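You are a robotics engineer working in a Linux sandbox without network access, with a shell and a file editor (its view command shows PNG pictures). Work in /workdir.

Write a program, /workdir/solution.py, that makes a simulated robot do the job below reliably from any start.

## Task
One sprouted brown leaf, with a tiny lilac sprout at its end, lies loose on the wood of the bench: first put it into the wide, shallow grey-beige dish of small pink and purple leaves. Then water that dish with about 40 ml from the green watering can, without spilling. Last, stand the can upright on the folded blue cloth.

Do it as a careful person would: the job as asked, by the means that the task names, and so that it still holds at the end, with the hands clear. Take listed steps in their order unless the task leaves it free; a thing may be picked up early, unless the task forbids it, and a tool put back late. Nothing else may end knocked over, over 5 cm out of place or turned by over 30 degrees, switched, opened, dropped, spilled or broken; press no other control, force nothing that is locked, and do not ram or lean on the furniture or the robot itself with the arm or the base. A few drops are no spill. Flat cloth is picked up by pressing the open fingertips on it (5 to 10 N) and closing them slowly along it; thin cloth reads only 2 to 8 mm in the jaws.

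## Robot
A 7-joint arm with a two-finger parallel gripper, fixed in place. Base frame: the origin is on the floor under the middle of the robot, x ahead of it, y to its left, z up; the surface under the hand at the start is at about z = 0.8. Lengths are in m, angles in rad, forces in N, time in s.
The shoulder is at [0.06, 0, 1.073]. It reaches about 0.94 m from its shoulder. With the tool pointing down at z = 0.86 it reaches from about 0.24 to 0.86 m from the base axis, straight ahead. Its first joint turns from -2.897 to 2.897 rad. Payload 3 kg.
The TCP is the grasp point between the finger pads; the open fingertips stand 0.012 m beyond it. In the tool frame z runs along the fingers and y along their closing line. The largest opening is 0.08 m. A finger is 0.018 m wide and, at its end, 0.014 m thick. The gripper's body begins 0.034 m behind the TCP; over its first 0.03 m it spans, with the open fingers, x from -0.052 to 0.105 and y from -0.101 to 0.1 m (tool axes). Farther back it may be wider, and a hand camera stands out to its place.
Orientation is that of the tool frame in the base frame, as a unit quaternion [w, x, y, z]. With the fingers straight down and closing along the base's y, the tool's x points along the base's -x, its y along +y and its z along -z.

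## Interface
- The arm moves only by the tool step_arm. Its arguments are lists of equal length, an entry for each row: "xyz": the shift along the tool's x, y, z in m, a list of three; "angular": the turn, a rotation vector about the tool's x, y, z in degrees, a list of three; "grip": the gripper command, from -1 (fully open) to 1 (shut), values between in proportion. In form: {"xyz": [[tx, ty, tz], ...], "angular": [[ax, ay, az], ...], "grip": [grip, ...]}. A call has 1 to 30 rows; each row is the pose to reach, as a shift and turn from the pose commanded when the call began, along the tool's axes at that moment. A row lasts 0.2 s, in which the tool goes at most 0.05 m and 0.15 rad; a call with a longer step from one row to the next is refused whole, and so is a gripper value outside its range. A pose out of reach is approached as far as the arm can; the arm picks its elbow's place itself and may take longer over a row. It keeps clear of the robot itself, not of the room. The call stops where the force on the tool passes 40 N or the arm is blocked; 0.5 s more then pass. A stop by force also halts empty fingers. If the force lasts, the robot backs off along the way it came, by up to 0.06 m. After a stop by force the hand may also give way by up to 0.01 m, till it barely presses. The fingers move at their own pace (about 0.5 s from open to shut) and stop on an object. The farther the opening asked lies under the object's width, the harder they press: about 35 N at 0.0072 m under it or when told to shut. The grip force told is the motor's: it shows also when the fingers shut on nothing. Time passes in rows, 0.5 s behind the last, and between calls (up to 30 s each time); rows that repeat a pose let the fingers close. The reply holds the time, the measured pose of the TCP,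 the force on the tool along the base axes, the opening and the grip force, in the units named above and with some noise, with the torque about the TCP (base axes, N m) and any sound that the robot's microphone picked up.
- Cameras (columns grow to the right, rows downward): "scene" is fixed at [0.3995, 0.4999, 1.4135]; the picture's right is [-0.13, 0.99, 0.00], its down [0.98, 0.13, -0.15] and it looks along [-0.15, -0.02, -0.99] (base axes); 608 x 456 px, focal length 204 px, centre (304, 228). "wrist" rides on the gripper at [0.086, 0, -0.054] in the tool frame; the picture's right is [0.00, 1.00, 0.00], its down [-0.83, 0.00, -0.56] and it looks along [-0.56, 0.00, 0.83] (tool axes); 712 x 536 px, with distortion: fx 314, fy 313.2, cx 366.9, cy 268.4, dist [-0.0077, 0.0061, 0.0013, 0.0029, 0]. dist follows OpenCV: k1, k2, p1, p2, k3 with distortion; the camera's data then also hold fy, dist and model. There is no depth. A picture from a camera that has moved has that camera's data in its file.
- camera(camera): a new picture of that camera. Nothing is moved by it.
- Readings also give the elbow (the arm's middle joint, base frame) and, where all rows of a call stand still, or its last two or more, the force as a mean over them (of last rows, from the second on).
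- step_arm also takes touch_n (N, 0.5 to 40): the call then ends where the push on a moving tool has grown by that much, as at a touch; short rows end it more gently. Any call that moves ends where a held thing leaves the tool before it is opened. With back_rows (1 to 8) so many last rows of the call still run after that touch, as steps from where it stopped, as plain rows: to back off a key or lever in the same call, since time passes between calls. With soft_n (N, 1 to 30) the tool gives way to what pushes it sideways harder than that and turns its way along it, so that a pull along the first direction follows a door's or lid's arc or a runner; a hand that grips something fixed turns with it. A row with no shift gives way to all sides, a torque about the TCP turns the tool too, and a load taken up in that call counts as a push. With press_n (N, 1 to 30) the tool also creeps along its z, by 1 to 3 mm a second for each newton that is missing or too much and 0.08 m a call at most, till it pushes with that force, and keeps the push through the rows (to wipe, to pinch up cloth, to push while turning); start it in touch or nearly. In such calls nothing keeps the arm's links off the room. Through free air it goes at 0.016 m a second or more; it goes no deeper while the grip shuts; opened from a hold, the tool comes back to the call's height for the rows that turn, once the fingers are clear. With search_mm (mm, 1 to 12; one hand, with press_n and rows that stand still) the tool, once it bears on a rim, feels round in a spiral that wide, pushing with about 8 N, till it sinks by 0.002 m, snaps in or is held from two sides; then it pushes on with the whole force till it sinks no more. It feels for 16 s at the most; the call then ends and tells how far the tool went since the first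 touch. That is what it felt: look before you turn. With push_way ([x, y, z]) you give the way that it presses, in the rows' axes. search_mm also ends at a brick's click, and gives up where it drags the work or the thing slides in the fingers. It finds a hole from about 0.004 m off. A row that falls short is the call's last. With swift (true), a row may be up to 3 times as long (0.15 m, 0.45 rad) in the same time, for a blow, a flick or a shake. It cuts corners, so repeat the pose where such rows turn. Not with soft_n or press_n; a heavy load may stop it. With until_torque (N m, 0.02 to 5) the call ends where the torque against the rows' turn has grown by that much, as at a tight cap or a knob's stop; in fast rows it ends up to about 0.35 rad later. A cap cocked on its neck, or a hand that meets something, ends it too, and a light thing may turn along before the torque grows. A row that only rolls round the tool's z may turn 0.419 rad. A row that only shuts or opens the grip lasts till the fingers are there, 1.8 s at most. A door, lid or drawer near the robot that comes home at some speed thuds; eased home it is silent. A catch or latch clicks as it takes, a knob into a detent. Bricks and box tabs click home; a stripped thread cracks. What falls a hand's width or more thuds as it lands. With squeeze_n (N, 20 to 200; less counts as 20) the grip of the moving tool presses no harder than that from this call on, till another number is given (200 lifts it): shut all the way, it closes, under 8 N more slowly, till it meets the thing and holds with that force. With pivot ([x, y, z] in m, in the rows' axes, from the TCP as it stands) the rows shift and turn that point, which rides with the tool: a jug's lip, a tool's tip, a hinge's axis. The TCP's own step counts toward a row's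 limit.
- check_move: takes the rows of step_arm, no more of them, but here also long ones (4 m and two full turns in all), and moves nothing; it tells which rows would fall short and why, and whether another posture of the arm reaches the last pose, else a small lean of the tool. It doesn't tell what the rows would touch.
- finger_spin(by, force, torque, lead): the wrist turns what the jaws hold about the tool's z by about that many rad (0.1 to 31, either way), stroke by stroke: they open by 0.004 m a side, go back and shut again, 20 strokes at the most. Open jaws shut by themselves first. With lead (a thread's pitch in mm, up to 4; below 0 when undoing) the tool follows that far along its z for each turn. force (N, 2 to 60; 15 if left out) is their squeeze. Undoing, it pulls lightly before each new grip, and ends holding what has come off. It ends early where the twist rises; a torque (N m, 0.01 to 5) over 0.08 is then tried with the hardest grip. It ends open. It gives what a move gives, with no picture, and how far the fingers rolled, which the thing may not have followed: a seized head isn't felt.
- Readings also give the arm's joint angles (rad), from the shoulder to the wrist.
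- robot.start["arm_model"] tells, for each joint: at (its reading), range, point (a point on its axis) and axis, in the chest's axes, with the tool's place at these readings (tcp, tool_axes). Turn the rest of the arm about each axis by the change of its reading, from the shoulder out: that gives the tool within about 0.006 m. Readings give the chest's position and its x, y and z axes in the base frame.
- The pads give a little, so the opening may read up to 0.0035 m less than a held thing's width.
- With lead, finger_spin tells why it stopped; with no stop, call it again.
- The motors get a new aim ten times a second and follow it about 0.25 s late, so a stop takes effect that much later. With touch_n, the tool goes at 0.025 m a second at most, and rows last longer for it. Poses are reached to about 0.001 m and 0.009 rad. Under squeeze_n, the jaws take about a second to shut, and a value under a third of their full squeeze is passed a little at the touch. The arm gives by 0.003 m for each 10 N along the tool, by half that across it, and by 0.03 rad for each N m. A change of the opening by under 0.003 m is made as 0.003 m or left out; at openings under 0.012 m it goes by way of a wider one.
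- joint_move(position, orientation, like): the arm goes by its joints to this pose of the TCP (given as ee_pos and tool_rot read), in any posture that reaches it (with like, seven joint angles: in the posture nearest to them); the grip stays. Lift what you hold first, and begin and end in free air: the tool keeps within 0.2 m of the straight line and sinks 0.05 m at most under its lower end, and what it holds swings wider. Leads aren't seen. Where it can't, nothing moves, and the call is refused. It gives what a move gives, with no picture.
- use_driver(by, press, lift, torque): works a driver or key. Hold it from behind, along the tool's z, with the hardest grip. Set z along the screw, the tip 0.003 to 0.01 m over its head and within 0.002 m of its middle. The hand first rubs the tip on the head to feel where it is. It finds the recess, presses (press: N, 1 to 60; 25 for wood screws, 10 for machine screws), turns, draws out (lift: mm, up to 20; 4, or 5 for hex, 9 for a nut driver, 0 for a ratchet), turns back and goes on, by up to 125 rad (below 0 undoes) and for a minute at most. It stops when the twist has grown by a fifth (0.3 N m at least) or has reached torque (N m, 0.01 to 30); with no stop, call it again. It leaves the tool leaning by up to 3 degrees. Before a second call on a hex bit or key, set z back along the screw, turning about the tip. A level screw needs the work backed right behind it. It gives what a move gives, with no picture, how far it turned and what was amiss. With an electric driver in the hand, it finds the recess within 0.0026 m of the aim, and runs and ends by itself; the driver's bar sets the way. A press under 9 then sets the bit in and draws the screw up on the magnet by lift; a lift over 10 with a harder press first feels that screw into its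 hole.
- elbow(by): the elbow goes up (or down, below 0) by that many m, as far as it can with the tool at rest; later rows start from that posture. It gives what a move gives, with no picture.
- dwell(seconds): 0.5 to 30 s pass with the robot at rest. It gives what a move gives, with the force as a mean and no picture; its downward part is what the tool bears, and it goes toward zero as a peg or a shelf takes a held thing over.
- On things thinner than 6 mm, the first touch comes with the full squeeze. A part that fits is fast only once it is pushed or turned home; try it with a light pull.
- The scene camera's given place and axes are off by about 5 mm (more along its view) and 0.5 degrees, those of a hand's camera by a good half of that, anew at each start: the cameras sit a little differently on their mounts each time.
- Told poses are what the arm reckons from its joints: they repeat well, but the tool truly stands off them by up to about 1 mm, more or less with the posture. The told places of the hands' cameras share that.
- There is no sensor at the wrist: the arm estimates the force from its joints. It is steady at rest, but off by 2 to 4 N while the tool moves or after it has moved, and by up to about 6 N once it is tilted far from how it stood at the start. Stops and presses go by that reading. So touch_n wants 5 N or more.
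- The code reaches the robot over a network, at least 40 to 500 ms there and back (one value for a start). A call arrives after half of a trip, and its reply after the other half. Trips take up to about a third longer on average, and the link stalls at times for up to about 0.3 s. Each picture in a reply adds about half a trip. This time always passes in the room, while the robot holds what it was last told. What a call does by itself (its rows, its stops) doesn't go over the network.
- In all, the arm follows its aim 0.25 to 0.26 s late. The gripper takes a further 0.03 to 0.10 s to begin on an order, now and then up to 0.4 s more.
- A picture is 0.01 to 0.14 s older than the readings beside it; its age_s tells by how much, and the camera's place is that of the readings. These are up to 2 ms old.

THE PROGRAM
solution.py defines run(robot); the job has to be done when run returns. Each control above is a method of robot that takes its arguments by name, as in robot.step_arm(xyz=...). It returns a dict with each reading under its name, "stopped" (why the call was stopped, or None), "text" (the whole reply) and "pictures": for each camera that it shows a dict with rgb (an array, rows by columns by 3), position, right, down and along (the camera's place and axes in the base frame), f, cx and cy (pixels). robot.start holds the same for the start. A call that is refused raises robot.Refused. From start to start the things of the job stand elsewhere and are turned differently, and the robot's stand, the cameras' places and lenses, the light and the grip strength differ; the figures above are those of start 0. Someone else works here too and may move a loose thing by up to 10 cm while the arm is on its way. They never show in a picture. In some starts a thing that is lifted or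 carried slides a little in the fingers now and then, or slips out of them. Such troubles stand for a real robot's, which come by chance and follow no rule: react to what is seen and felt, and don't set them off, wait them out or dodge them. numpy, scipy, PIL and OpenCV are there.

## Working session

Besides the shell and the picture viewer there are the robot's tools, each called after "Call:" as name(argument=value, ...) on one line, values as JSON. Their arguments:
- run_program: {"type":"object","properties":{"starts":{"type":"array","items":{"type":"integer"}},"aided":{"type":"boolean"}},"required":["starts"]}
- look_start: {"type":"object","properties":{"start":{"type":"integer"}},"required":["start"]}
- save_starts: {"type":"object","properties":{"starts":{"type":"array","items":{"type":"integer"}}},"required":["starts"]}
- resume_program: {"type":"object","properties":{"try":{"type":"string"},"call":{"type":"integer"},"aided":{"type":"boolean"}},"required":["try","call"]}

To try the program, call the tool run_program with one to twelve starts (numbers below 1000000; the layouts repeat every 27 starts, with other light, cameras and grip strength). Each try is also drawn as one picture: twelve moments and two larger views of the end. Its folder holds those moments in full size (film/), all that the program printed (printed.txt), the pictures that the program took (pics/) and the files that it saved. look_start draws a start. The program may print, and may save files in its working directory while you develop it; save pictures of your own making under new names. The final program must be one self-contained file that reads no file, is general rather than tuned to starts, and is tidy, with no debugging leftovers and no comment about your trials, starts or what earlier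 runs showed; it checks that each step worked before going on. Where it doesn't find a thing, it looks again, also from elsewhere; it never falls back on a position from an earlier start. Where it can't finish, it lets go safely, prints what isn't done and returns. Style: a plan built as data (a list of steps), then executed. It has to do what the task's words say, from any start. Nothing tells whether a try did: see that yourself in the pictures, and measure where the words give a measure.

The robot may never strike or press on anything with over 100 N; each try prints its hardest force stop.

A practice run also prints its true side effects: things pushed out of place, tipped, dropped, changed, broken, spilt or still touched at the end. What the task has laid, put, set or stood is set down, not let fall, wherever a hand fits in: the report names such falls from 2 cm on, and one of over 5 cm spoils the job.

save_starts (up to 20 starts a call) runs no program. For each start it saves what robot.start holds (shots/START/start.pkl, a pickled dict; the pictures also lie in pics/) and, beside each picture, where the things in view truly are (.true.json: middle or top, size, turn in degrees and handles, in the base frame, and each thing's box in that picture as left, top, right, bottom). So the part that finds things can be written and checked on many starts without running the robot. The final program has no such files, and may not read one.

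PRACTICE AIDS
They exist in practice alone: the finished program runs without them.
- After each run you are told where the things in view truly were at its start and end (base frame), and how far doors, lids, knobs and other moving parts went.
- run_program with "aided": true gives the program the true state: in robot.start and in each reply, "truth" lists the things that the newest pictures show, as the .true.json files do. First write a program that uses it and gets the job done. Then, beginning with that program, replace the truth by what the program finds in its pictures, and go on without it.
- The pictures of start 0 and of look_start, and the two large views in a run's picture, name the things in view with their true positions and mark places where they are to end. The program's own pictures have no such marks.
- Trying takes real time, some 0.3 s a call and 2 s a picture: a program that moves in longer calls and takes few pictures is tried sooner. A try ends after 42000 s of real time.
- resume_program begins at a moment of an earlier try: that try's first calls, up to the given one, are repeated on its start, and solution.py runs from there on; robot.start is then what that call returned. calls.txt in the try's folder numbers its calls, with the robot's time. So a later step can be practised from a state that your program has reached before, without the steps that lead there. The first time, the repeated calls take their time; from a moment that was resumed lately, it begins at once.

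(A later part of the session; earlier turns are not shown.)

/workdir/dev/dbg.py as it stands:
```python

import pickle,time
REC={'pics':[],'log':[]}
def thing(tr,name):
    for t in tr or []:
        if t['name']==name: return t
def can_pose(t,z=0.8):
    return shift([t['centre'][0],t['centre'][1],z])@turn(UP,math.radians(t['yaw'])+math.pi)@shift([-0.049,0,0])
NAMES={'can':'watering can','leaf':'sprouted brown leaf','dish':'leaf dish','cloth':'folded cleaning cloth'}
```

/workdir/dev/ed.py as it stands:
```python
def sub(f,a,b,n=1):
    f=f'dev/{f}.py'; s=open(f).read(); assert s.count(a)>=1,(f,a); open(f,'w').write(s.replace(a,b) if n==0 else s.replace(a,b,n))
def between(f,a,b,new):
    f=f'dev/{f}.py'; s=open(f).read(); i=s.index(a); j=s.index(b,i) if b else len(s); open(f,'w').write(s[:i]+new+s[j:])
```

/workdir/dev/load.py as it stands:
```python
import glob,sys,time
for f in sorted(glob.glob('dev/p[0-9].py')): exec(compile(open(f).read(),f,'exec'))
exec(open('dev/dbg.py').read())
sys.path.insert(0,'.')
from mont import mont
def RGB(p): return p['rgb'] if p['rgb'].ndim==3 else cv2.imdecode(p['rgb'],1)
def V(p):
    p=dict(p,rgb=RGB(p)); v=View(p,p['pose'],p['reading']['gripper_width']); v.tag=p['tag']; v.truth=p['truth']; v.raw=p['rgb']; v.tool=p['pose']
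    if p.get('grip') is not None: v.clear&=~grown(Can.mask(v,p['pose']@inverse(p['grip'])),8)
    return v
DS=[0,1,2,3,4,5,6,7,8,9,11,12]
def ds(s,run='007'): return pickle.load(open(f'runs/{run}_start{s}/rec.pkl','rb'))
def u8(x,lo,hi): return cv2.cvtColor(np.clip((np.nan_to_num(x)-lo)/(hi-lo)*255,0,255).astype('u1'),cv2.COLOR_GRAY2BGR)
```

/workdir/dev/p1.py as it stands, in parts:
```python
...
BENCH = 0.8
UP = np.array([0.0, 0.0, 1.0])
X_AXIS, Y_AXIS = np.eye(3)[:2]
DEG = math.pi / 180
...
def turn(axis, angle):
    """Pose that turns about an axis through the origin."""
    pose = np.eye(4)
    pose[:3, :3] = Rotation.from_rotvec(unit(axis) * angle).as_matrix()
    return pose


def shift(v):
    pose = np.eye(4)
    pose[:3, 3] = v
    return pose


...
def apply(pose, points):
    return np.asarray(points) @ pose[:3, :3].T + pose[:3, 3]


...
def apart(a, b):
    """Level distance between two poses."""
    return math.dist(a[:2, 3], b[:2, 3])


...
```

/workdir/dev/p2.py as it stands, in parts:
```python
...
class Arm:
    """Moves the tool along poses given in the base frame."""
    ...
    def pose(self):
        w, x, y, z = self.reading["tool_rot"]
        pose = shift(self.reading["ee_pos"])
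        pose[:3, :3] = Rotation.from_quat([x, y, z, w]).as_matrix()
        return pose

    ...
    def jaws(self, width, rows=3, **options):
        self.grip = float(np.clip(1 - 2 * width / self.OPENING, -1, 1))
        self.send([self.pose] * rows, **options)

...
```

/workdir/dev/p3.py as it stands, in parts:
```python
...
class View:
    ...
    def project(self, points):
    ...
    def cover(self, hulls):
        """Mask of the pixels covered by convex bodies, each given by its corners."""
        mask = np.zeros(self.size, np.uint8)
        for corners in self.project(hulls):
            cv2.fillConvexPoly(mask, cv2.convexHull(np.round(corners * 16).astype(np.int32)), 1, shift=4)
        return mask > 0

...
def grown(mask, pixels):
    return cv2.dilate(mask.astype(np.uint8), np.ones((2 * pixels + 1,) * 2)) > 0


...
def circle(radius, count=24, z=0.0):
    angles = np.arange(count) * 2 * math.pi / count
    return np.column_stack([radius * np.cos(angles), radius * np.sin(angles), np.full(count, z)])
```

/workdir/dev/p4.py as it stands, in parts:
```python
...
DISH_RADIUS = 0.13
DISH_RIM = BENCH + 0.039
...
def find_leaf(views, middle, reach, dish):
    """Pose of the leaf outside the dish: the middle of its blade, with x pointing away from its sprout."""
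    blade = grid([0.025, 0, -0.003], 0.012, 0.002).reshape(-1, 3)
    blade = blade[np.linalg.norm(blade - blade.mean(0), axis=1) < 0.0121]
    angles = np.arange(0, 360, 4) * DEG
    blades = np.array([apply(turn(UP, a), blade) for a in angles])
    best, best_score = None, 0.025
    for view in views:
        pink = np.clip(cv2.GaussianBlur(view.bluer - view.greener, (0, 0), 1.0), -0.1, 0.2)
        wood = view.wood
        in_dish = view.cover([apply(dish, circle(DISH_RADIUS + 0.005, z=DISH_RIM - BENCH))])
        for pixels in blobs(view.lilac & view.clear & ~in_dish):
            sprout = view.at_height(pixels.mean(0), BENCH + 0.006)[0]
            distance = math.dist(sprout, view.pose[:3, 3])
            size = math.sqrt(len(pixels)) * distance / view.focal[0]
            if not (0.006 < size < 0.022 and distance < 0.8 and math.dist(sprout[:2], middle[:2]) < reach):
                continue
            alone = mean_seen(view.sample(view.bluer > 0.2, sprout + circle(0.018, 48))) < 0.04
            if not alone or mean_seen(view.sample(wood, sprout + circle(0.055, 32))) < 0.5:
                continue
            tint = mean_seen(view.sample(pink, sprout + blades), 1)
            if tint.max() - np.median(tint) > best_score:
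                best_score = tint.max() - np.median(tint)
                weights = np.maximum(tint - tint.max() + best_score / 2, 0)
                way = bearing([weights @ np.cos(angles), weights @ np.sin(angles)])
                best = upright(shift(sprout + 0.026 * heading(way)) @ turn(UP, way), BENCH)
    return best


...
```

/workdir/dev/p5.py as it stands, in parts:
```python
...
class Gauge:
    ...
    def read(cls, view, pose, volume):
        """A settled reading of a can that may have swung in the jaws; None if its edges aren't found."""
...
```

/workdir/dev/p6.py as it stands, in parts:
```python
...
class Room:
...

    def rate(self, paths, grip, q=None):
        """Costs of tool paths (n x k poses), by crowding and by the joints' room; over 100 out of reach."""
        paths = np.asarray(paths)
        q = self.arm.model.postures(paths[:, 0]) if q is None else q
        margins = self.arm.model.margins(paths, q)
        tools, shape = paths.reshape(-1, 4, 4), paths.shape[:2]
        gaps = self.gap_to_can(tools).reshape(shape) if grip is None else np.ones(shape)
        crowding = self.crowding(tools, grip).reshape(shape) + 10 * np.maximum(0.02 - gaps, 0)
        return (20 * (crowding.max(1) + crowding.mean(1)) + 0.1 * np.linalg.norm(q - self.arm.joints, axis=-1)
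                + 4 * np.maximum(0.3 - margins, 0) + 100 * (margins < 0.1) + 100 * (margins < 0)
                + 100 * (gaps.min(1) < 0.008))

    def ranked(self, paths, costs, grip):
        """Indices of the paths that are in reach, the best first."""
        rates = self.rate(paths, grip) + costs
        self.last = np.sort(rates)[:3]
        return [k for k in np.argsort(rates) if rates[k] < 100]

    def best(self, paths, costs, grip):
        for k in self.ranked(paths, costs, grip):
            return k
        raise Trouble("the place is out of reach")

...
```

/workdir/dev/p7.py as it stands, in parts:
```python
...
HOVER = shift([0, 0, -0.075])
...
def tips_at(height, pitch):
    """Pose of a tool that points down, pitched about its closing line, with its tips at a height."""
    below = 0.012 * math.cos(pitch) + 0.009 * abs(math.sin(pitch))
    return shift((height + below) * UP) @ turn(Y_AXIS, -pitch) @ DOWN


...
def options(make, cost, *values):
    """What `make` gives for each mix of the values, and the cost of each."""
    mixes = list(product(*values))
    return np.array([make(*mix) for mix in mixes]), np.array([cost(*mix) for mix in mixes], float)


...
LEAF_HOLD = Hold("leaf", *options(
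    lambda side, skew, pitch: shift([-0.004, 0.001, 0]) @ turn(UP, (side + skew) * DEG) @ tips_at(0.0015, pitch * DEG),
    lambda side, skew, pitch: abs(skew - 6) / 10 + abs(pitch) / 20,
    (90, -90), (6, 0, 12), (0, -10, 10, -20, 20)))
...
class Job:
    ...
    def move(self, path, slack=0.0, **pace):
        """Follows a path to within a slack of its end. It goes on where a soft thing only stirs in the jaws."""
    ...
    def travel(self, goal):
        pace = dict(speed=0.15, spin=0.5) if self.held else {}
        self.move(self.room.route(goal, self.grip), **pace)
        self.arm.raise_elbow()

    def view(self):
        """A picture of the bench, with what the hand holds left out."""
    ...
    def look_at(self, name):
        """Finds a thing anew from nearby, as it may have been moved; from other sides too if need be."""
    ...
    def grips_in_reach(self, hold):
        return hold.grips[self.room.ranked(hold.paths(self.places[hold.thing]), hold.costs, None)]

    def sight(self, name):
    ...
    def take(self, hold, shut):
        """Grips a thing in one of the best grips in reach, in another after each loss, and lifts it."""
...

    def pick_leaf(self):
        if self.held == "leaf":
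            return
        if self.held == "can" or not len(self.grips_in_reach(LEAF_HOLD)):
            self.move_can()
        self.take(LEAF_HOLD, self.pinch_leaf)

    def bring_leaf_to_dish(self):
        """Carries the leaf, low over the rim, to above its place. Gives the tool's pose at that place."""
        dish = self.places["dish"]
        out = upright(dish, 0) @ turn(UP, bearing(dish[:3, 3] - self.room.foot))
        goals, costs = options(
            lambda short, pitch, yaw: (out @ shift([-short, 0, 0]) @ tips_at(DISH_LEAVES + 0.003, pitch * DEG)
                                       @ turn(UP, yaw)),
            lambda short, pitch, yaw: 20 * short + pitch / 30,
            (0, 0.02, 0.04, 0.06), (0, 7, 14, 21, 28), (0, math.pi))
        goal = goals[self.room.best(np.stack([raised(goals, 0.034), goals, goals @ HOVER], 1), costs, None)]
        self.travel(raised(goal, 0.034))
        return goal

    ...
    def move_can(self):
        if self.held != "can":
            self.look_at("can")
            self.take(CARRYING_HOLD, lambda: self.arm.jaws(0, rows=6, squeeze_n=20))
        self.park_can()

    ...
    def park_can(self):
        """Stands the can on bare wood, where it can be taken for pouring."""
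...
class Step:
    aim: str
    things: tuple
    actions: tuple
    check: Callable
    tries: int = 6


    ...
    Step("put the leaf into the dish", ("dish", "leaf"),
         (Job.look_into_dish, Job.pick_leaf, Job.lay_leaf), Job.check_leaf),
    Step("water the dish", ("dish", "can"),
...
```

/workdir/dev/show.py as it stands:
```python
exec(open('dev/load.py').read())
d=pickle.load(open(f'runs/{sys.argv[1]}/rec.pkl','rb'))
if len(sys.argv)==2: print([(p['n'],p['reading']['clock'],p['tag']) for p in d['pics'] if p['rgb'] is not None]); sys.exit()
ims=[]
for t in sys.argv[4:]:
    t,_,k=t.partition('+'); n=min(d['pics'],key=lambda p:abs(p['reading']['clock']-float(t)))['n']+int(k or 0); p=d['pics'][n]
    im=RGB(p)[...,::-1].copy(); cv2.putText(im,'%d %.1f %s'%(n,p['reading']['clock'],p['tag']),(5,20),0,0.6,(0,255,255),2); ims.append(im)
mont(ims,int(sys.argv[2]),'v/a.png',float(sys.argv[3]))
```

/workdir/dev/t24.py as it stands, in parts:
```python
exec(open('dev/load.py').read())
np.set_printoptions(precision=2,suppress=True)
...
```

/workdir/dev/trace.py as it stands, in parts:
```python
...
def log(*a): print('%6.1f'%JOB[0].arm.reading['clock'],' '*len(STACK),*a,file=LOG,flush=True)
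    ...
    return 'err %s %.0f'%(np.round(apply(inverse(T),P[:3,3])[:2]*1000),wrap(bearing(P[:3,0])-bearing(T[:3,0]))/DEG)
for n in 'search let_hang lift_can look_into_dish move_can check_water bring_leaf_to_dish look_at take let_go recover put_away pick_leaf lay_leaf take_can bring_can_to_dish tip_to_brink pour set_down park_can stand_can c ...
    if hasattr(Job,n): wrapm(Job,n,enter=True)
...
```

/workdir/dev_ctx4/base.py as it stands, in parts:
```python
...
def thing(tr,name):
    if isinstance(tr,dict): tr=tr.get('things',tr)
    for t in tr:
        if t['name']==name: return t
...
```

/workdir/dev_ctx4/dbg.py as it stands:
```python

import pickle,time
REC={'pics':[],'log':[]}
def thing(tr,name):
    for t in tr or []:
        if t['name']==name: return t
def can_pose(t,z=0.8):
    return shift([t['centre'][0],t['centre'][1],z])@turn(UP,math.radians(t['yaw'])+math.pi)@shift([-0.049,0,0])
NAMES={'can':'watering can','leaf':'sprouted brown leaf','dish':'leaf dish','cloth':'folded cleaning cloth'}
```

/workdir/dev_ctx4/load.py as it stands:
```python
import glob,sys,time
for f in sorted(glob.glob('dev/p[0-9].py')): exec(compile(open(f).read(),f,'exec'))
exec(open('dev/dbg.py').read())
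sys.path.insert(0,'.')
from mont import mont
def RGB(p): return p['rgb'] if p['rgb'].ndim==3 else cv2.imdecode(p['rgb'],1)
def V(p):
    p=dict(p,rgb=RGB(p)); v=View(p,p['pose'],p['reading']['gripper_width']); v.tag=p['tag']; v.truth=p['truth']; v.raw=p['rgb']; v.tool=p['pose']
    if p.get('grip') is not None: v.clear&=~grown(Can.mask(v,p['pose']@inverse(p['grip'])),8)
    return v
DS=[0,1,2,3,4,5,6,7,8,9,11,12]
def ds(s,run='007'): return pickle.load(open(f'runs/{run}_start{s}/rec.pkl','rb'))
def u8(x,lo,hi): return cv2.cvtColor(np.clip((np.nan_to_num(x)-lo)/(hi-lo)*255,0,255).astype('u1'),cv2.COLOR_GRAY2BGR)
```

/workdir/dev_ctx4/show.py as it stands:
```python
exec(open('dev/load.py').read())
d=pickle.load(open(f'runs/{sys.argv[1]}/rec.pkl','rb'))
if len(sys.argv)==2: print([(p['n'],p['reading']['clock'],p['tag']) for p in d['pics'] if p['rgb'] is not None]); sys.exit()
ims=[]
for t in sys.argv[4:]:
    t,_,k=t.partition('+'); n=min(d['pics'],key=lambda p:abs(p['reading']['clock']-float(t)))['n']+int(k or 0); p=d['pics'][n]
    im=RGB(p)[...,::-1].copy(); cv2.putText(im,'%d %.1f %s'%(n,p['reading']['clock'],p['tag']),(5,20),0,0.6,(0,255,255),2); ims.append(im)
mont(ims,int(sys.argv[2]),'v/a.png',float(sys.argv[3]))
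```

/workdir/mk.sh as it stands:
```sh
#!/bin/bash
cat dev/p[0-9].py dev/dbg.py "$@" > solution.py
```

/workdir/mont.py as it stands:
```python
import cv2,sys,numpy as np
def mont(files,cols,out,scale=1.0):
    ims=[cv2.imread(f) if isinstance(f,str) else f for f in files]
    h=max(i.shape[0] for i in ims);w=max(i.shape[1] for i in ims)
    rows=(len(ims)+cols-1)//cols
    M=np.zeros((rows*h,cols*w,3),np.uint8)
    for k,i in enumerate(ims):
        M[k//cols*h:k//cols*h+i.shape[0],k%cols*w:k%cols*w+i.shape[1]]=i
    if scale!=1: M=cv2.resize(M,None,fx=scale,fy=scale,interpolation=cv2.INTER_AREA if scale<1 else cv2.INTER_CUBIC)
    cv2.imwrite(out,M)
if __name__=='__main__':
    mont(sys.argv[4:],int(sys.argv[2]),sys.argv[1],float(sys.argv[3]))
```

Call:
run_program(starts=[3,11,13], aided=true)

```text
start 3: the program ran to its end; ended at 121 s after 60 calls; force stops 0; side effects: dish leaf was dropped, not set down; sprouted brown leaf was let fall 6 cm into its place; picture: runs/033_start3/film.png
truly, at the start (base frame, m): sprouted brown leaf middle [0.227, 0.524, 0.809], turned 52.0 degrees; leaf dish middle [0.194, 0.825, 0.819], turned 0.0 degrees; watering can middle [0.49, 0.584, 0.894], turned 141.0 degrees; folded cleaning cloth middle [0.386, 0.328, 0.81], turned -134.0 degrees; bare green leaf middle [0.215, 0.738, 0.821], turned 0.0 degrees; callused leaf middle [-0.061, 0.567, 0.809], turned 0.0 degrees; sprouted shrivelled leaf middle [0.177, 0.758, 0.823], turned 0.0 degrees; sprouted pink leaf middle [0.146, 0.754, 0.824], turned 0.0 degrees; callused leaf middle [-0.053, 0.596, 0.81], turned 0.0 degrees; bare shrivelled leaf middle [0.263, 0.765, 0.82], turned 3.0 degrees; sprouted purple leaf middle [0.218, 0.776, 0.823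], turned 0.0 degrees; callused leaf middle [-0.066, 0.624, 0.808], turned 0.0 degrees; wide clay saucer middle [-0.09, 0.595, 0.811], turned 0.0 degrees
truly, at the end (base frame, m): sprouted brown leaf middle [0.206, 0.664, 0.809], turned 83.0 degrees; leaf dish middle [0.194, 0.825, 0.819], turned 0.0 degrees; watering can middle [0.49, 0.584, 0.894], turned 141.0 degrees; folded cleaning cloth middle [0.386, 0.328, 0.81], turned -134.0 degrees; bare green leaf middle [0.215, 0.738, 0.821], turned 0.0 degrees; sprouted shrivelled leaf middle [0.177, 0.758, 0.823], turned 0.0 degrees; sprouted pink leaf middle [0.146, 0.754, 0.824], turned 0.0 degrees; sprouted purple leaf middle [0.218, 0.776, 0.823], turned 0.0 degrees; bare shrivelled leaf middle [0.263, 0.765, 0.82], turned 3.0 degrees; sprouted pink leaf middle [0.164, 0.798, 0.824], turned 0.0 degrees; bare green leaf middle [0.127, 0.794, 0.821], turned 0.0 degrees; sprouted purple leaf middle [0.247, 0.802, 0.823], turned 0.0 degrees; sprouted pink leaf middle [0.208, 0.816, 0.824], turned 0.0 degrees; bare green leaf middle [0.121, 0.819, 0.821], turned 0.0 degrees; sprouted pink leaf middle [0.272, 0.816, 0.823], turned 0.0 degrees; bare green leaf middle [0.223, 0.838, 0.821], turned 0.0 degrees
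Trouble: the leaf isn't in the fingers.
Trouble: the leaf isn't in the dish.
Trouble: the arm stopped short (stopped in row 8: the force on the tool changed by as much as was asked; the commanded pose now lies on the row's line, as far along as the tool got).
Trouble: the leaf isn't in the dish.
Trouble: the arm stopped short (stopped in row 8: the force on the tool changed by as much as was asked; the commanded pose now lies on the row's line, as far along as the tool got).
Trouble: the leaf isn't in the dish.
Trouble: the arm stopped short (stopped in row 8: the force on the tool changed by as much as was asked; the commanded pose now lies on the row's line, as far along as the tool got).
Trouble: the leaf isn't in the dish.
Trouble: the arm stopped short (stopped in row 8: the force on the tool changed by as much as was asked; the commanded pose now lies on the row's line, as far along as the tool got).
Trouble: the leaf isn't in the dish.
Trouble: the arm stopped short (stopped in row 8: the force on the tool changed by as much as was asked; the commanded pose now lies on the row's line, as far along as the tool got).
Trouble: the leaf isn't in the dish.
Not done: put the leaf into the dish; water the dish; stand the can on the cloth.

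start 11: the program ran to its end; ended at 252 s after 169 calls; force stops 0; side effects: sprouted brown leaf was let fall 4 cm into its place; picture: runs/033_start11/film.png
truly, at the start (base frame, m): sprouted brown leaf middle [0.471, 0.193, 0.809], turned -118.0 degrees; leaf dish middle [0.775, 0.206, 0.819], turned -90.0 degrees; watering can middle [0.575, -0.204, 0.894], turned -86.0 degrees; folded cleaning cloth middle [0.304, 0.36, 0.81], turned 78.0 degrees; jade cutting middle [0.746, -0.15, 0.897], turned -90.0 degrees; clay pot with the jade middle [0.746, -0.15, 0.847], turned -90.0 degrees; tub of potting mix middle [0.53, -0.56, 0.831], turned -90.0 degrees
truly, at the end (base frame, m): sprouted brown leaf middle [0.692, 0.201, 0.828], turned -161.0 degrees; leaf dish middle [0.775, 0.206, 0.819], turned -90.0 degrees; watering can middle [0.35, 0.353, 0.914], turned -179.0 degrees; folded cleaning cloth middle [0.304, 0.36, 0.81], turned 78.0 degrees
Trouble: the leaf isn't in the fingers.
Trouble: the leaf isn't in the dish.
Trouble: the leaf isn't in the fingers.
Trouble: the can isn't in the fingers.
Trouble: the dish hasn't got its water.
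Poured 42 ml.
Done.

start 13: the program ran to its end; ended at 282 s after 162 calls; force stops 0; side effects: sprouted brown leaf was let fall 3 cm into its place; picture: runs/033_start13/film.png
truly, at the start (base frame, m): sprouted brown leaf middle [0.327, 0.516, 0.809], turned -143.0 degrees; leaf dish middle [0.294, 0.825, 0.819], turned 0.0 degrees; watering can middle [0.674, 0.529, 0.894], turned 180.0 degrees; folded cleaning cloth middle [0.168, 0.327, 0.81], turned -128.0 degrees; callused leaf middle [-0.011, 0.566, 0.809], turned 0.0 degrees; callused leaf middle [-0.03, 0.596, 0.81], turned 0.0 degrees; callused leaf middle [0.039, 0.567, 0.809], turned 0.0 degrees; wide clay saucer middle [0.01, 0.595, 0.811], turned 0.0 degrees; callused leaf middle [0.047, 0.596, 0.81], turned 0.0 degrees; callused leaf middle [0.034, 0.624, 0.808], turned 0.0 degrees; leaf brush middle [-0.21, 0.57, 0.805], turned 20.0 degrees; bare long green leaf middle [-0.02, 0.759, 0.873], turned 0.0 degrees; sprouted long green leaf middle [-0.038, 0.768, 0.875], turned 0.0 degrees; sprouted yellowed leaf middle [0.001, 0.768, 0.874], turned 0.0 degrees; sprouted shrivelled leaf middle [-0.058, 0.776, 0.873], turned 1.0 degrees; sprouted long green leaf middle [0.024, 0.772, 0.874], turned 0.0 degrees
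truly, at the end (base frame, m): sprouted brown leaf middle [0.309, 0.744, 0.824], turned 97.0 degrees; leaf dish middle [0.294, 0.825, 0.819], turned 0.0 degrees; watering can middle [0.209, 0.321, 0.914], turned 160.0 degrees; folded cleaning cloth middle [0.168, 0.327, 0.81], turned -128.0 degrees
Trouble: the leaf isn't in the fingers.
Trouble: the leaf isn't in the dish.
Trouble: the leaf isn't in the fingers.
Trouble: the can isn't in the fingers.
Trouble: the dish hasn't got its water.
Poured 42 ml.
Done.
```

```bash
cd /workdir && python - <<'EOF'
exec(open('dev/ed.py').read())
sub('p6','''    def rate(self, paths''','''    def meets_dish(self, tools):
        """Tells for each of these poses whether the hand would touch the dish."""
        if "dish" not in self.places:
            return np.zeros(len(tools), bool)
        points = np.array([apply(tool, self.HAND_POINTS.reshape(-1, 3)) for tool in tools])
        over = np.linalg.norm(points[..., :2] - self.places["dish"][:2, 3], axis=2) < DISH_RADIUS + 0.003
        return (over & (points[..., 2] < DISH_RIM + 0.003)).any(1)

    def rate(self, paths''')
sub('p7','''        return hold.grips[self.room.ranked(hold.paths(self.places[hold.thing]), hold.costs, None)]
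''','''        paths = hold.paths(self.places[hold.thing])
        return hold.grips[self.room.ranked(paths, hold.costs + 100 * self.room.meets_dish(paths[:, 1]), None)]
''')
between('p7','    def pick_leaf(self):','    def bring_leaf_to_dish','''    def push_leaf(self):
        """Pushes the leaf away from the dish with one of the open fingers."""
        def stroke(way, aside, length):
            start = self.places["leaf"] @ turn(UP, way * DEG) @ shift(aside * X_AXIS) @ tips_at(0.002, 0)
            end = start @ shift(length * Y_AXIS)
            return [start @ HOVER, start, end, end @ HOVER]

        paths, costs = options(stroke, lambda way, aside, length: 100 * abs(aside),
                               range(0, 360, 10), (0, -0.01, 0.01), (-0.11, 0.11))
        costs += [20 * max(0.3 - apart(end, self.places["dish"]), 0) for end in paths[:, 2]]
        path = paths[self.room.best(paths, costs + 100 * self.room.meets_dish(paths[:, 1]), None)]
        self.travel(path[0])
        self.move(path[1:3], speed=0.05, touch_n=12)
        self.move(path[3:], speed=0.08)
        self.look_at("leaf")

    def free_leaf(self):
        """Makes room for the fingers where the leaf lies close by the dish or the can."""
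        if self.held == "can":
            self.park_can()
        if self.held or len(self.grips_in_reach(LEAF_HOLD)):
            return
        self.look_at("leaf")
        if apart(self.places["leaf"], self.places["dish"]) < DISH_RADIUS + 0.07:
            self.push_leaf()
        else:
            self.move_can()

    def pick_leaf(self):
        if self.held != "leaf":
            self.take(LEAF_HOLD, self.pinch_leaf)

''')
sub('p7','(Job.look_into_dish, Job.pick_leaf, Job.lay_leaf)','(Job.look_into_dish, Job.free_leaf, Job.pick_leaf, Job.lay_leaf)')
sub('p7','tries: int = 6','tries: int = 8')
sub('trace',"'search let_hang","'search push_leaf let_hang")
EOF
cat > dev/x_fault.py <<'EOF'

# fault injection (dev only): drops the leaf at given distances from the dish
_follow=Arm.follow; FAULT=dict(leaf=[0.165,0.15,0.14],can=[])
def follow(self,path,**k):
    J=JOB[0]; path=list(path)
    if J.held=='leaf' and FAULT['leaf'] and len(path)>20:
        r=FAULT['leaf'].pop(0); n=next(i for i,p in enumerate(path) if apart(p,J.places['dish'])<r)
        _follow(self,path[:max(n,1)],**k); log('FAULT drop',J.held,np.round(self.pose[:3,3],3))
        w=self.width; self.jaws(w+0.02,rows=3); self.jaws(w,rows=3)
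        return False
    return _follow(self,path,**k)
Arm.follow=follow
PLAN=[Step(s.aim,s.things,s.actions,s.check,12) for s in PLAN[:1]]
EOF
./mk.sh dev/trace.py dev/x_fault.py
```

```text
(no output)
```

Call:
run_program(starts=[4,7,14,22], aided=true)

```text
start 4: the program ran to its end; ended at 733 s after 272 calls; force stops 0; side effects: none; picture: runs/034_start4/film.png
truly, at the start (base frame, m): sprouted brown leaf middle [0.279, 0.514, 0.809], turned -139.0 degrees; leaf dish middle [0.244, 0.825, 0.819], turned 0.0 degrees; watering can middle [0.566, 0.546, 0.894], turned -78.0 degrees; folded cleaning cloth middle [0.335, 0.36, 0.81], turned -2.0 degrees; callused leaf middle [-0.011, 0.567, 0.809], turned 0.0 degrees; callused leaf middle [-0.061, 0.566, 0.809], turned 0.0 degrees; callused leaf middle [-0.003, 0.596, 0.81], turned 0.0 degrees; wide clay saucer middle [-0.04, 0.595, 0.811], turned 0.0 degrees; callused leaf middle [-0.08, 0.596, 0.81], turned 0.0 degrees; callused leaf middle [-0.016, 0.624, 0.808], turned 0.0 degrees; leaf brush middle [-0.26, 0.57, 0.805], turned 20.0 degrees
truly, at the end (base frame, m): sprouted brown leaf middle [0.24, 0.838, 0.83], turned -146.0 degrees; leaf dish middle [0.243, 0.826, 0.819], turned 0.0 degrees; watering can middle [0.505, 0.583, 0.894], turned -120.0 degrees; folded cleaning cloth middle [0.335, 0.36, 0.81], turned -2.0 degrees; sprouted shrivelled leaf middle [0.226, 0.759, 0.823], turned 0.0 degrees; sprouted pink leaf middle [0.195, 0.755, 0.824], turned 0.0 degrees; bare green leaf middle [0.264, 0.738, 0.821], turned 0.0 degrees; sprouted pink leaf middle [0.214, 0.799, 0.824], turned 0.0 degrees; sprouted purple leaf middle [0.267, 0.777, 0.823], turned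 0.0 degrees; bare green leaf middle [0.176, 0.795, 0.821], turned 0.0 degrees; sprouted pink leaf middle [0.258, 0.816, 0.824], turned 1.0 degrees; bare green leaf middle [0.17, 0.82, 0.821], turned 0.0 degrees; sprouted purple leaf middle [0.296, 0.802, 0.823], turned 0.0 degrees; bare shrivelled leaf middle [0.313, 0.765, 0.82], turned 2.0 degrees; bare green leaf middle [0.212, 0.844, 0.822], turned 0.0 degrees; bare green leaf middle [0.273, 0.838, 0.821], turned 0.0 degrees
Trouble: the leaf isn't in the fingers.
Trouble: the leaf isn't in the dish.
Trouble: the leaf isn't seen clearly.
Trouble: the leaf isn't in the dish.
Trouble: the leaf isn't seen clearly.
Trouble: the leaf isn't in the dish.
Trouble: the leaf isn't seen clearly.
Trouble: the leaf isn't in the dish.
Trouble: the leaf isn't seen clearly.
Trouble: the leaf isn't in the dish.
Trouble: the leaf isn't seen clearly.
Trouble: the leaf isn't in the dish.
Trouble: the leaf isn't in the fingers.
Trouble: the leaf isn't in the dish.
Trouble: the leaf isn't in the fingers.
Trouble: the leaf isn't in the dish.
Done.

start 7: the program ran to its end; ended at 290 s after 122 calls; force stops 0; side effects: none; picture: runs/034_start7/film.png
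truly, at the start (base frame, m): sprouted brown leaf middle [0.141, 0.54, 0.809], turned 106.0 degrees; leaf dish middle [0.144, 0.825, 0.819], turned 0.0 degrees; watering can middle [0.606, 0.618, 0.894], turned 153.0 degrees; folded cleaning cloth middle [0.297, 0.324, 0.81], turned 166.0 degrees; callused leaf middle [-0.111, 0.567, 0.809], turned 0.0 degrees; callused leaf middle [-0.103, 0.596, 0.81], turned 0.0 degrees; wide clay saucer middle [-0.14, 0.595, 0.811], turned 0.0 degrees; callused leaf middle [-0.116, 0.624, 0.808], turned 0.0 degrees; sprouted long green leaf middle [-0.126, 0.772, 0.874], turned 0.0 degrees; bare long green leaf middle [-0.102, 0.785, 0.873], turned 0.0 degrees; sprouted pink leaf middle [0.096, 0.754, 0.824], turned 0.0 degrees
truly, at the end (base frame, m): sprouted brown leaf middle [0.135, 0.826, 0.831], turned 31.0 degrees; leaf dish middle [0.144, 0.825, 0.819], turned 0.0 degrees; watering can middle [0.606, 0.618, 0.894], turned 153.0 degrees; folded cleaning cloth middle [0.297, 0.324, 0.81], turned 166.0 degrees; sprouted shrivelled leaf middle [0.127, 0.758, 0.823], turned 0.0 degrees; sprouted pink leaf middle [0.096, 0.754, 0.824], turned 0.0 degrees; bare green leaf middle [0.165, 0.738, 0.821], turned 0.0 degrees; sprouted purple leaf middle [0.168, 0.776, 0.823], turned 0.0 degrees; sprouted pink leaf middle [0.114, 0.798, 0.824], turned 0.0 degrees; bare green leaf middle [0.077, 0.794, 0.821], turned 0.0 degrees; sprouted pink leaf middle [0.159, 0.816, 0.824], turned -3.0 degrees; bare shrivelled leaf middle [0.214, 0.765, 0.82], turned 3.0 degrees; sprouted purple leaf middle [0.197, 0.802, 0.823], turned 0.0 degrees; bare green leaf middle [0.071, 0.819, 0.821], turned 0.0 degrees; fresh purple leaf middle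 [0.31, 0.886, 0.955], turned 0.0 degrees; bare green leaf middle [0.112, 0.844, 0.822], turned 2.0 degrees
Trouble: the leaf isn't in the fingers.
Trouble: the leaf isn't in the dish.
Trouble: the leaf is out of reach.
Trouble: the leaf isn't in the dish.
Trouble: the leaf isn't in the fingers.
Trouble: the leaf isn't in the dish.
Trouble: the leaf isn't in the fingers.
Trouble: the leaf isn't in the dish.
Trouble: the leaf is out of reach.
Trouble: the leaf isn't in the dish.
Done.

start 14: the program ran to its end; ended at 391 s after 184 calls; force stops 0; side effects: sprouted brown leaf was let fall 5 cm into its place; picture: runs/034_start14/film.png
truly, at the start (base frame, m): sprouted brown leaf middle [0.292, 0.53, 0.809], turned 145.0 degrees; leaf dish middle [0.294, 0.825, 0.819], turned 0.0 degrees; watering can middle [0.625, 0.609, 0.894], turned 159.0 degrees; folded cleaning cloth middle [0.553, 0.34, 0.81], turned 66.0 degrees; callused leaf middle [-0.011, 0.566, 0.809], turned 0.0 degrees; callused leaf middle [0.039, 0.567, 0.809], turned 0.0 degrees; wide clay saucer middle [0.01, 0.595, 0.811], turned 0.0 degrees; callused leaf middle [0.047, 0.596, 0.81], turned 0.0 degrees; callused leaf middle [-0.03, 0.596, 0.81], turned 0.0 degrees; callused leaf middle [0.034, 0.624, 0.808], turned 0.0 degrees; leaf brush middle [-0.21, 0.57, 0.805], turned 20.0 degrees
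truly, at the end (base frame, m): sprouted brown leaf middle [0.263, 0.706, 0.809], turned 39.0 degrees; leaf dish middle [0.294, 0.825, 0.819], turned 0.0 degrees; watering can middle [0.625, 0.609, 0.894], turned 159.0 degrees; folded cleaning cloth middle [0.553, 0.34, 0.81], turned 66.0 degrees; fresh purple leaf middle [0.46, 0.886, 0.955], turned 0.0 degrees; fresh purple leaf middle [0.507, 0.869, 0.948], turned 0.0 degrees; withered leaf middle [0.443, 0.894, 0.936], turned 0.0 degrees; bare green leaf middle [0.315, 0.738, 0.821], turned 0.0 degrees; bare shrivelled leaf middle [0.363, 0.765, 0.82], turned 3.0 degrees; sprouted purple leaf middle [0.318, 0.776, 0.823], turned 0.0 degrees; sprouted shrivelled leaf middle [0.277, 0.758, 0.823], turned 0.0 degrees; sprouted purple leaf middle [0.347, 0.802, 0.823], turned 0.0 degrees; sprouted pink leaf middle [0.246, 0.754, 0.824], turned 0.0 degrees; fresh purple leaf middle [0.535, 0.893, 0.944], turned 0.0 degrees; sprouted pink leaf middle [0.372, 0.816, 0.823], turned 0.0 degrees; sprouted pink leaf middle [0.308, 0.816, 0.824], turned 0.0 degrees
Trouble: the leaf isn't in the fingers.
Trouble: the leaf isn't in the dish.
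Trouble: the arm stopped short (stopped in row 19: the force on the tool changed by as much as was asked; the commanded pose now lies on the row's line, as far along as the tool got).
Trouble: the leaf isn't in the dish.
Trouble: the leaf is out of reach.
Trouble: the leaf isn't in the dish.
Trouble: the leaf isn't in the fingers.
Trouble: the leaf isn't in the dish.
Trouble: the leaf is out of reach.
Trouble: the leaf lies beside the dish.
Trouble: the leaf isn't where it was.
Trouble: the leaf isn't in the dish.
Trouble: the leaf isn't where it was.
Trouble: the leaf isn't in the dish.
Trouble: the leaf isn't where it was.
Trouble: the leaf isn't in the dish.
Trouble: the leaf isn't where it was.
Trouble: the leaf isn't in the dish.
Trouble: the leaf isn't where it was.
Trouble: the leaf isn't in the dish.
Trouble: the leaf isn't where it was.
Trouble: the leaf isn't in the dish.
Trouble: the leaf isn't where it was.
Trouble: the leaf isn't in the dish.
Not done: put the leaf into the dish.

start 22: the program ran to its end; ended at 388 s after 194 calls; force stops 0; side effects: none; picture: runs/034_start22/film.png
truly, at the start (base frame, m): sprouted brown leaf middle [0.227, 0.574, 0.809], turned 52.0 degrees; leaf dish middle [0.194, 0.875, 0.819], turned 0.0 degrees; watering can middle [0.513, 0.673, 0.894], turned 162.0 degrees; folded cleaning cloth middle [0.452, 0.428, 0.81], turned 123.0 degrees; callused leaf middle [-0.053, 0.646, 0.81], turned 0.0 degrees; callused leaf middle [-0.066, 0.674, 0.808], turned 0.0 degrees; wide clay saucer middle [-0.09, 0.645, 0.811], turned 0.0 degrees; sprouted pink leaf middle [0.146, 0.804, 0.824], turned 0.0 degrees; bare green leaf middle [0.215, 0.788, 0.821], turned 0.0 degrees; sprouted shrivelled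 leaf middle [0.177, 0.808, 0.823], turned 0.0 degrees; callused leaf middle [-0.13, 0.646, 0.81], turned 0.0 degrees; sprouted long green leaf middle [-0.076, 0.822, 0.874], turned 0.0 degrees; bare long green leaf middle [-0.052, 0.835, 0.873], turned 0.0 degrees; sprouted yellowed leaf middle [-0.099, 0.818, 0.874], turned 0.0 degrees; bare green leaf middle [0.127, 0.844, 0.821], turned 0.0 degrees; sprouted purple leaf middle [0.218, 0.826, 0.823], turned 0.0 degrees
truly, at the end (base frame, m): sprouted brown leaf middle [0.101, 0.778, 0.809], turned 81.0 degrees; leaf dish middle [0.194, 0.875, 0.819], turned 0.0 degrees; watering can middle [0.513, 0.673, 0.894], turned 162.0 degrees; folded cleaning cloth middle [0.452, 0.428, 0.81], turned 123.0 degrees; fresh purple leaf middle [0.36, 0.936, 0.955], turned 0.0 degrees; withered leaf middle [0.343, 0.944, 0.936], turned 0.0 degrees; bare green leaf middle [0.215, 0.788, 0.821], turned 0.0 degrees; sprouted shrivelled leaf middle [0.177, 0.808, 0.823], turned 0.0 degrees; sprouted purple leaf middle [0.218, 0.826, 0.823], turned 0.0 degrees; bare shrivelled leaf middle [0.263, 0.815, 0.82], turned 2.0 degrees; sprouted pink leaf middle [0.146, 0.804, 0.824], turned 0.0 degrees; sprouted purple leaf middle [0.247, 0.852, 0.823], turned 0.0 degrees; sprouted pink leaf middle [0.208, 0.866, 0.824], turned 0.0 degrees; sprouted pink leaf middle [0.164, 0.848, 0.824], turned 0.0 degrees; sprouted pink leaf middle [0.272, 0.866, 0.823], turned 0.0 degrees; bare green leaf middle [0.223, 0.888, 0.821], turned 0.0 degrees
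Trouble: the leaf isn't in the fingers.
Trouble: the leaf isn't in the dish.
Trouble: the leaf is out of reach.
Trouble: the leaf isn't in the dish.
Trouble: the leaf is out of reach.
Trouble: the leaf isn't in the dish.
Trouble: the leaf isn't in the fingers.
Trouble: the leaf isn't in the dish.
Trouble: the leaf is out of reach.
Trouble: the leaf isn't in the dish.
Trouble: the leaf isn't in the fingers.
Trouble: the leaf isn't in the dish.
Trouble: the leaf is out of reach.
Trouble: the leaf isn't in the dish.
Trouble: the leaf isn't where it was.
Trouble: the leaf isn't in the dish.
Trouble: the leaf isn't where it was.
Trouble: the leaf isn't in the dish.
Trouble: the leaf isn't where it was.
Trouble: the leaf isn't in the dish.
Trouble: the leaf isn't where it was.
Trouble: the leaf isn't in the dish.
Trouble: the leaf isn't where it was.
Trouble: the leaf isn't in the dish.
Not done: put the leaf into the dish.
```

```bash
cd /workdir; grep -E "sight|FAULT|find leaf|push_leaf|move_can" runs/034_start4/log.txt | head -16 | tr -s ' ' | cut -c1-100; echo; grep -E "sight|FAULT|find leaf|push_leaf|move_can" runs/034_start22/log.txt | tr -s ' ' | cut -c1-100 | tail -22 | head -14; cat > dev/t25.py <<'EOF'
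exec(open('dev/load.py').read())
ims=[]
def crop(p):
    v=V(p); im=RGB(p)[...,::-1].copy(); c=v.project(p['places']['leaf'][:3,3]).astype(int); c=np.clip(c,[130,100],[582,436])
    im=im[c[1]-100:c[1]+100,c[0]-130:c[0]+130].copy(); cv2.putText(im,'%d %s'%(p['n'],p['tag'][-14:]),(2,14),0,0.45,(0,255,255),1); return im
P=[p for p in ds(4,'034')['pics'] if p['tag'].endswith('sight') and 'pick_leaf' in p['tag']]; ims+=[crop(p) for p in P[2:6]]
for s in (14,22):
    P=[p for p in ds(s,'034')['pics'] if p['tag'].endswith('look_at') and 'dish' not in p['tag']]; ims+=[crop(p) for p in P[-4:]]
mont(ims,4,'v/a.png',1.3)
EOF
python dev/t25.py
```

```text
 4.0 find leaf (0.281 0.515 0.800 h-2) err [-2. 1.] 137 
 12.8 sight leaf True (0.281 0.514 0.800 h3) err [-2. 2.] 142
 26.3 FAULT drop leaf [0.269 0.657 0.878]
 50.9 find leaf (0.273 0.691 0.800 h6) err [-0. -2.] -129 
 50.9 > push_leaf
 68.5 find leaf (0.183 0.678 0.800 h-26) err [-4. -0.] -137 
 85.0 find leaf (0.183 0.678 0.800 h-26) err [-3. -0.] -137 
 85.0 sight leaf False (0.183 0.678 0.800 h-26) err [-3. -0.] -137
 99.5 find leaf (0.184 0.678 0.800 h-25) err [-3. -1.] -136 
 99.5 sight leaf False (0.184 0.678 0.800 h-25) err [-3. -1.] -136
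 117.9 find leaf (0.184 0.679 0.800 h-24) err [-2. -1.] -135 
 117.9 sight leaf False (0.184 0.679 0.800 h-24) err [-2. -1.] -135
 136.6 find leaf (0.184 0.678 0.800 h-25) err [-3. -0.] -136 
 136.6 sight leaf False (0.184 0.678 0.800 h-25) err [-3. -0.] -136
 155.0 find leaf (0.183 0.678 0.800 h-26) err [-3. -0.] -137 
 155.0 sight leaf False (0.183 0.678 0.800 h-26) err [-3. -0.] -137

 247.1 find leaf (0.162 0.742 0.800 h-35) err [-8. 2.] 147 
 247.1 > push_leaf
 274.4 find leaf False False 
 278.3 find leaf False False 
 285.3 find leaf False False 
 292.8 find leaf (0.130 0.809 0.800 h54) err [ 35. -24.] -27 
 299.2 find leaf False False 
 303.2 find leaf False False 
 310.4 find leaf False False 
 317.0 find leaf (0.134 0.806 0.800 h43) err [ 33. -28.] -38 
 323.4 find leaf False False 
 327.4 find leaf False False 
 333.4 find leaf False False 
 340.1 find leaf False False 
```

View /workdir/v/a.png

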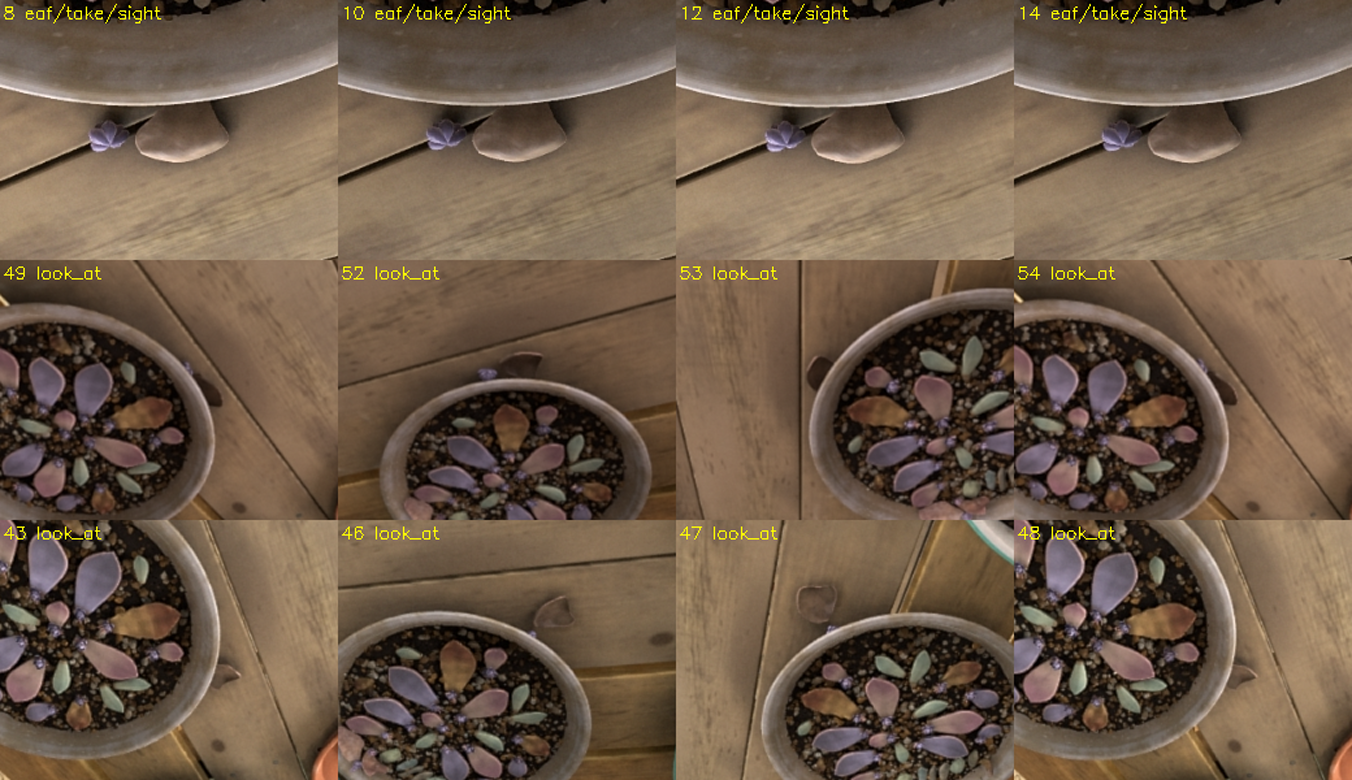

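```bash
cd /workdir && cat > dev/t26.py <<'EOF'
exec(open('dev/load.py').read())
out={}
for f in sorted(glob.glob('runs/03[24]_start*/rec.pkl')+glob.glob('runs/029_start*/rec.pkl')):
    for p in pickle.load(open(f,'rb'))['pics']:
        if p['rgb'] is None or 'dish' not in p['places'] or p.get('grip') is not None or p['tag']=='lay_leaf': continue
        P=find_leaf([V(p)],np.zeros(3),2,p['places']['dish']); t=thing(p['truth'],NAMES['leaf'])
        out[f[5:17],p['n']]=(None if P is None else P[:2,3],t and t['centre'][:2],p['tag'])
pickle.dump(out,open(sys.argv[1],'wb'))
EOF
python dev/t26.py /tmp/a.pkl; python - <<'EOF'
exec(open('dev/ed.py').read())
sub('p4','''        wood = view.wood
        in_dish = view.cover([apply(dish, circle(DISH_RADIUS + 0.005, z=DISH_RIM - BENCH))])
''','''        in_dish = view.cover([apply(dish, circle(DISH_RADIUS - 0.003, z=DISH_RIM - BENCH))])
        wood = np.where(grown(in_dish, 6), np.nan, view.wood)
''')
EOF
python dev/t26.py /tmp/b.pkl; python - <<'EOF'
import pickle,numpy as np
a,b=(pickle.load(open(f'/tmp/{x}.pkl','rb')) for x in 'ab'); print(len(a)); n=0
for k in a:
    (p,t,tag),(q,_,_)=a[k],b[k]
    if (p is None)!=(q is None) or (p is not None and np.linalg.norm(p-q)>0.002):
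        e=lambda p: None if p is None else 'no truth' if not t else round(1000*np.linalg.norm(p-t))
        if k[0].startswith('034_start4') and e(q) is not None and e(q)<6: n+=1; continue
        print(k,tag[-18:],e(p),'->',e(q))
print('newly seen in 034/4:',n)
EOF
```

```text
383
('029_start109', 2) ck_leaf/take/sight no truth -> no truth
('034_start14/', 17) check_leaf None -> 11
('034_start14/', 25) look_at None -> 15
('034_start14/', 30) _into_dish/look_at None -> 7
('034_start14/', 31) look_at None -> 13
('034_start14/', 41) _into_dish/look_at None -> 10
('034_start14/', 42) look_at None -> 11
('034_start14/', 46) _into_dish/look_at None -> 10
('034_start14/', 51) _into_dish/look_at None -> 11
('034_start22/', 25) push_leaf/look_at None -> 43
('034_start22/', 27) push_leaf/look_at None -> 12
('034_start22/', 38) search None -> 44
newly seen in 034/4: 25
```

```bash
cd /workdir && python - <<'EOF'
exec(open('dev/ed.py').read())
sub('p4','''        pink = np.clip(cv2.GaussianBlur(view.bluer - view.greener, (0, 0), 1.0), -0.1, 0.2)
        in_dish = view.cover([apply(dish, circle(DISH_RADIUS - 0.003, z=DISH_RIM - BENCH))])
        wood = np.where(grown(in_dish, 6), np.nan, view.wood)
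''','''        in_dish = view.cover([apply(dish, circle(DISH_RADIUS - 0.003, z=DISH_RIM - BENCH))])
        pink = np.clip(cv2.GaussianBlur(view.bluer - view.greener, (0, 0), 1.0), -0.1, 0.2)
        pink, wood = np.where(grown(in_dish, 6), np.nan, [pink, view.wood])
''')
EOF
python dev/t26.py /tmp/b.pkl; python - <<'EOF'
import pickle,numpy as np
a,b=(pickle.load(open(f'/tmp/{x}.pkl','rb')) for x in 'ab'); n=0
for k in a:
    (p,t,tag),(q,_,_)=a[k],b[k]
    if (p is None)!=(q is None) or (p is not None and np.linalg.norm(p-q)>0.002):
        e=lambda p: None if p is None else str(p.round(3)) if not t else round(1000*np.linalg.norm(p-t))
        if k[0].startswith('034') and e(q) is not None and e(q)<16: n+=1; continue
        print(k,tag[-18:],e(p),'->',e(q))
print('better:',n)
EOF
grep -E "sight leaf|find leaf" runs/029_start109/log.txt; python dev/show.py 029_start109 1 0.7 $(grep -m1 "sight leaf" runs/029_start109/log.txt | awk '{print $1}')
```

```text
better: 54
   4.0   find leaf (0.223 0.524 0.800 h-166)  
  11.6    sight leaf True (0.222 0.523 0.800 h-167)  
```

View /workdir/v/a.png

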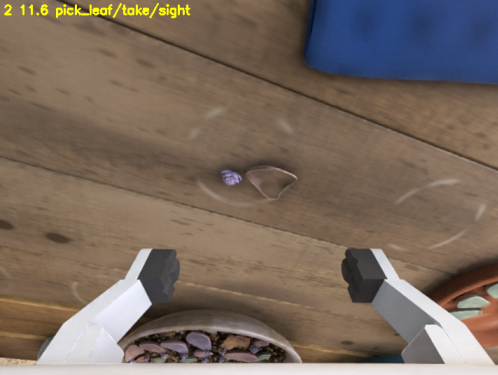

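```bash
cd /workdir && python - <<'EOF'
exec(open('dev/ed.py').read())
sub('p4','circle(DISH_RADIUS - 0.003, z=DISH_RIM','circle(DISH_RADIUS + 0.003, z=DISH_RIM')
sub('p4','np.where(grown(in_dish, 6), np.nan, [pink','np.where(grown(in_dish, 3), np.nan, [pink')
EOF
python dev/t26.py /tmp/b.pkl; python - <<'EOF'
import pickle,numpy as np
a,b=(pickle.load(open(f'/tmp/{x}.pkl','rb')) for x in 'ab'); n=0
for k in a:
    (p,t,tag),(q,_,_)=a[k],b[k]
    if (p is None)!=(q is None) or (p is not None and np.linalg.norm(p-q)>0.002):
        e=lambda p: None if p is None else str(p.round(3)) if not t else round(1000*np.linalg.norm(p-t))
        if k[0].startswith('034') and e(q) is not None and e(q)<16: n+=1; continue
        print(k,tag[-18:],e(p),'->',e(q))
print('better:',n)
EOF
grep -E "FAULT|find leaf|push_leaf|!! push|send False" runs/034_start14/log.txt | tr -s ' ' | cut -c1-110 | head -14;  grep -A3 -B1 "> push_leaf" runs/034_start22/log.txt | grep -E "find|trav"| tr -s ' ' | cut -c1-90
```

```text
('034_start14/', 18) check_leaf/search 24 -> 30
('034_start14/', 23) search 21 -> 26
('034_start14/', 45) search 22 -> 29
better: 21
 3.9 find leaf (0.292 0.524 0.800 h-69) err [-3. 5.] 146 
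 24.3 FAULT drop leaf [0.292 0.654 0.879]
 46.0 find leaf (0.313 0.671 0.800 h-46) err [-7. 0.] -134 
 46.0 > push_leaf
 56.7 send False {'touch_n': 12} z 0.8184 aim 0.8140 w 0.0799 0.1 F [-0.8, 0.3, 0.6] stopped in row 19: the fo
 56.7 !! push_leaf the arm stopped short (stopped in row 19: the force on the tool changed by as much as was a
 66.0 find leaf (0.260 0.662 0.800 h-60) err [-8. -0.] -137 
 66.0 > push_leaf
 82.6 find leaf (0.312 0.656 0.800 h-38) err [-6. -0.] -132 
 92.5 find leaf (0.312 0.657 0.800 h-38) err [-6. -1.] -132 
 92.5 > push_leaf
 109.1 find leaf (0.232 0.645 0.800 h-53) err [-6. -2.] -133 
 126.9 FAULT drop leaf [0.238 0.671 0.878]
 152.2 find leaf False False 
 43.9 find leaf (0.209 0.733 0.800 h-154) err [-5. 2.] 141 
 47.1 travel [ 78. 74. 9. 106. 0. 0.] route 0 cost 0.24 len 0.24 q [ 1.43 0.8 -0.09 1.35 0
 69.5 find leaf (0.188 0.736 0.800 h-171) err [-5. 1.] 146 
 72.4 travel [80. 74. 9. 99. 0. 0.] route 0 cost 0.21 len 0.21 q [ 1.5 0.8 -0.14 1.36 0.12
 94.8 find leaf (0.146 0.738 0.800 h-176) err [-6. -1.] 146 
 98.3 travel [83. 74. 9. 64. 0. 0.] route 1 cost 1.30 len 0.29 q [ 1.61 0.83 -0.22 1.32 0.
 145.6 find leaf (0.219 0.725 0.800 h178) err [-4. 1.] 143 
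 148.5 travel [ 78. 74. 9. 108. 0. 0.] route 0 cost 0.23 len 0.23 q [ 1.46 0.81 -0.15 1.32
 170.9 find leaf (0.157 0.720 0.800 h72) err [-4. 5.] 141 
 173.9 travel [82. 73. 9. 62. 0. 0.] route 0 cost 0.89 len 0.21 q [ 1.63 0.77 -0.25 1.42 0
 222.0 find leaf (0.212 0.737 0.800 h16) err [-5. 5.] 143 
 224.9 travel [ 78. 74. 9. 106. 0. 0.] route 0 cost 0.22 len 0.22 q [ 1.49 0.83 -0.18 1.31
 247.1 find leaf (0.162 0.742 0.800 h-35) err [-8. 2.] 147 
 255.7 travel [ 82. 74. 9. 255. 0. 0.] route 0 cost 0.64 len 0.64 q [ 1.33 0.8 0.14 1.34 -
```

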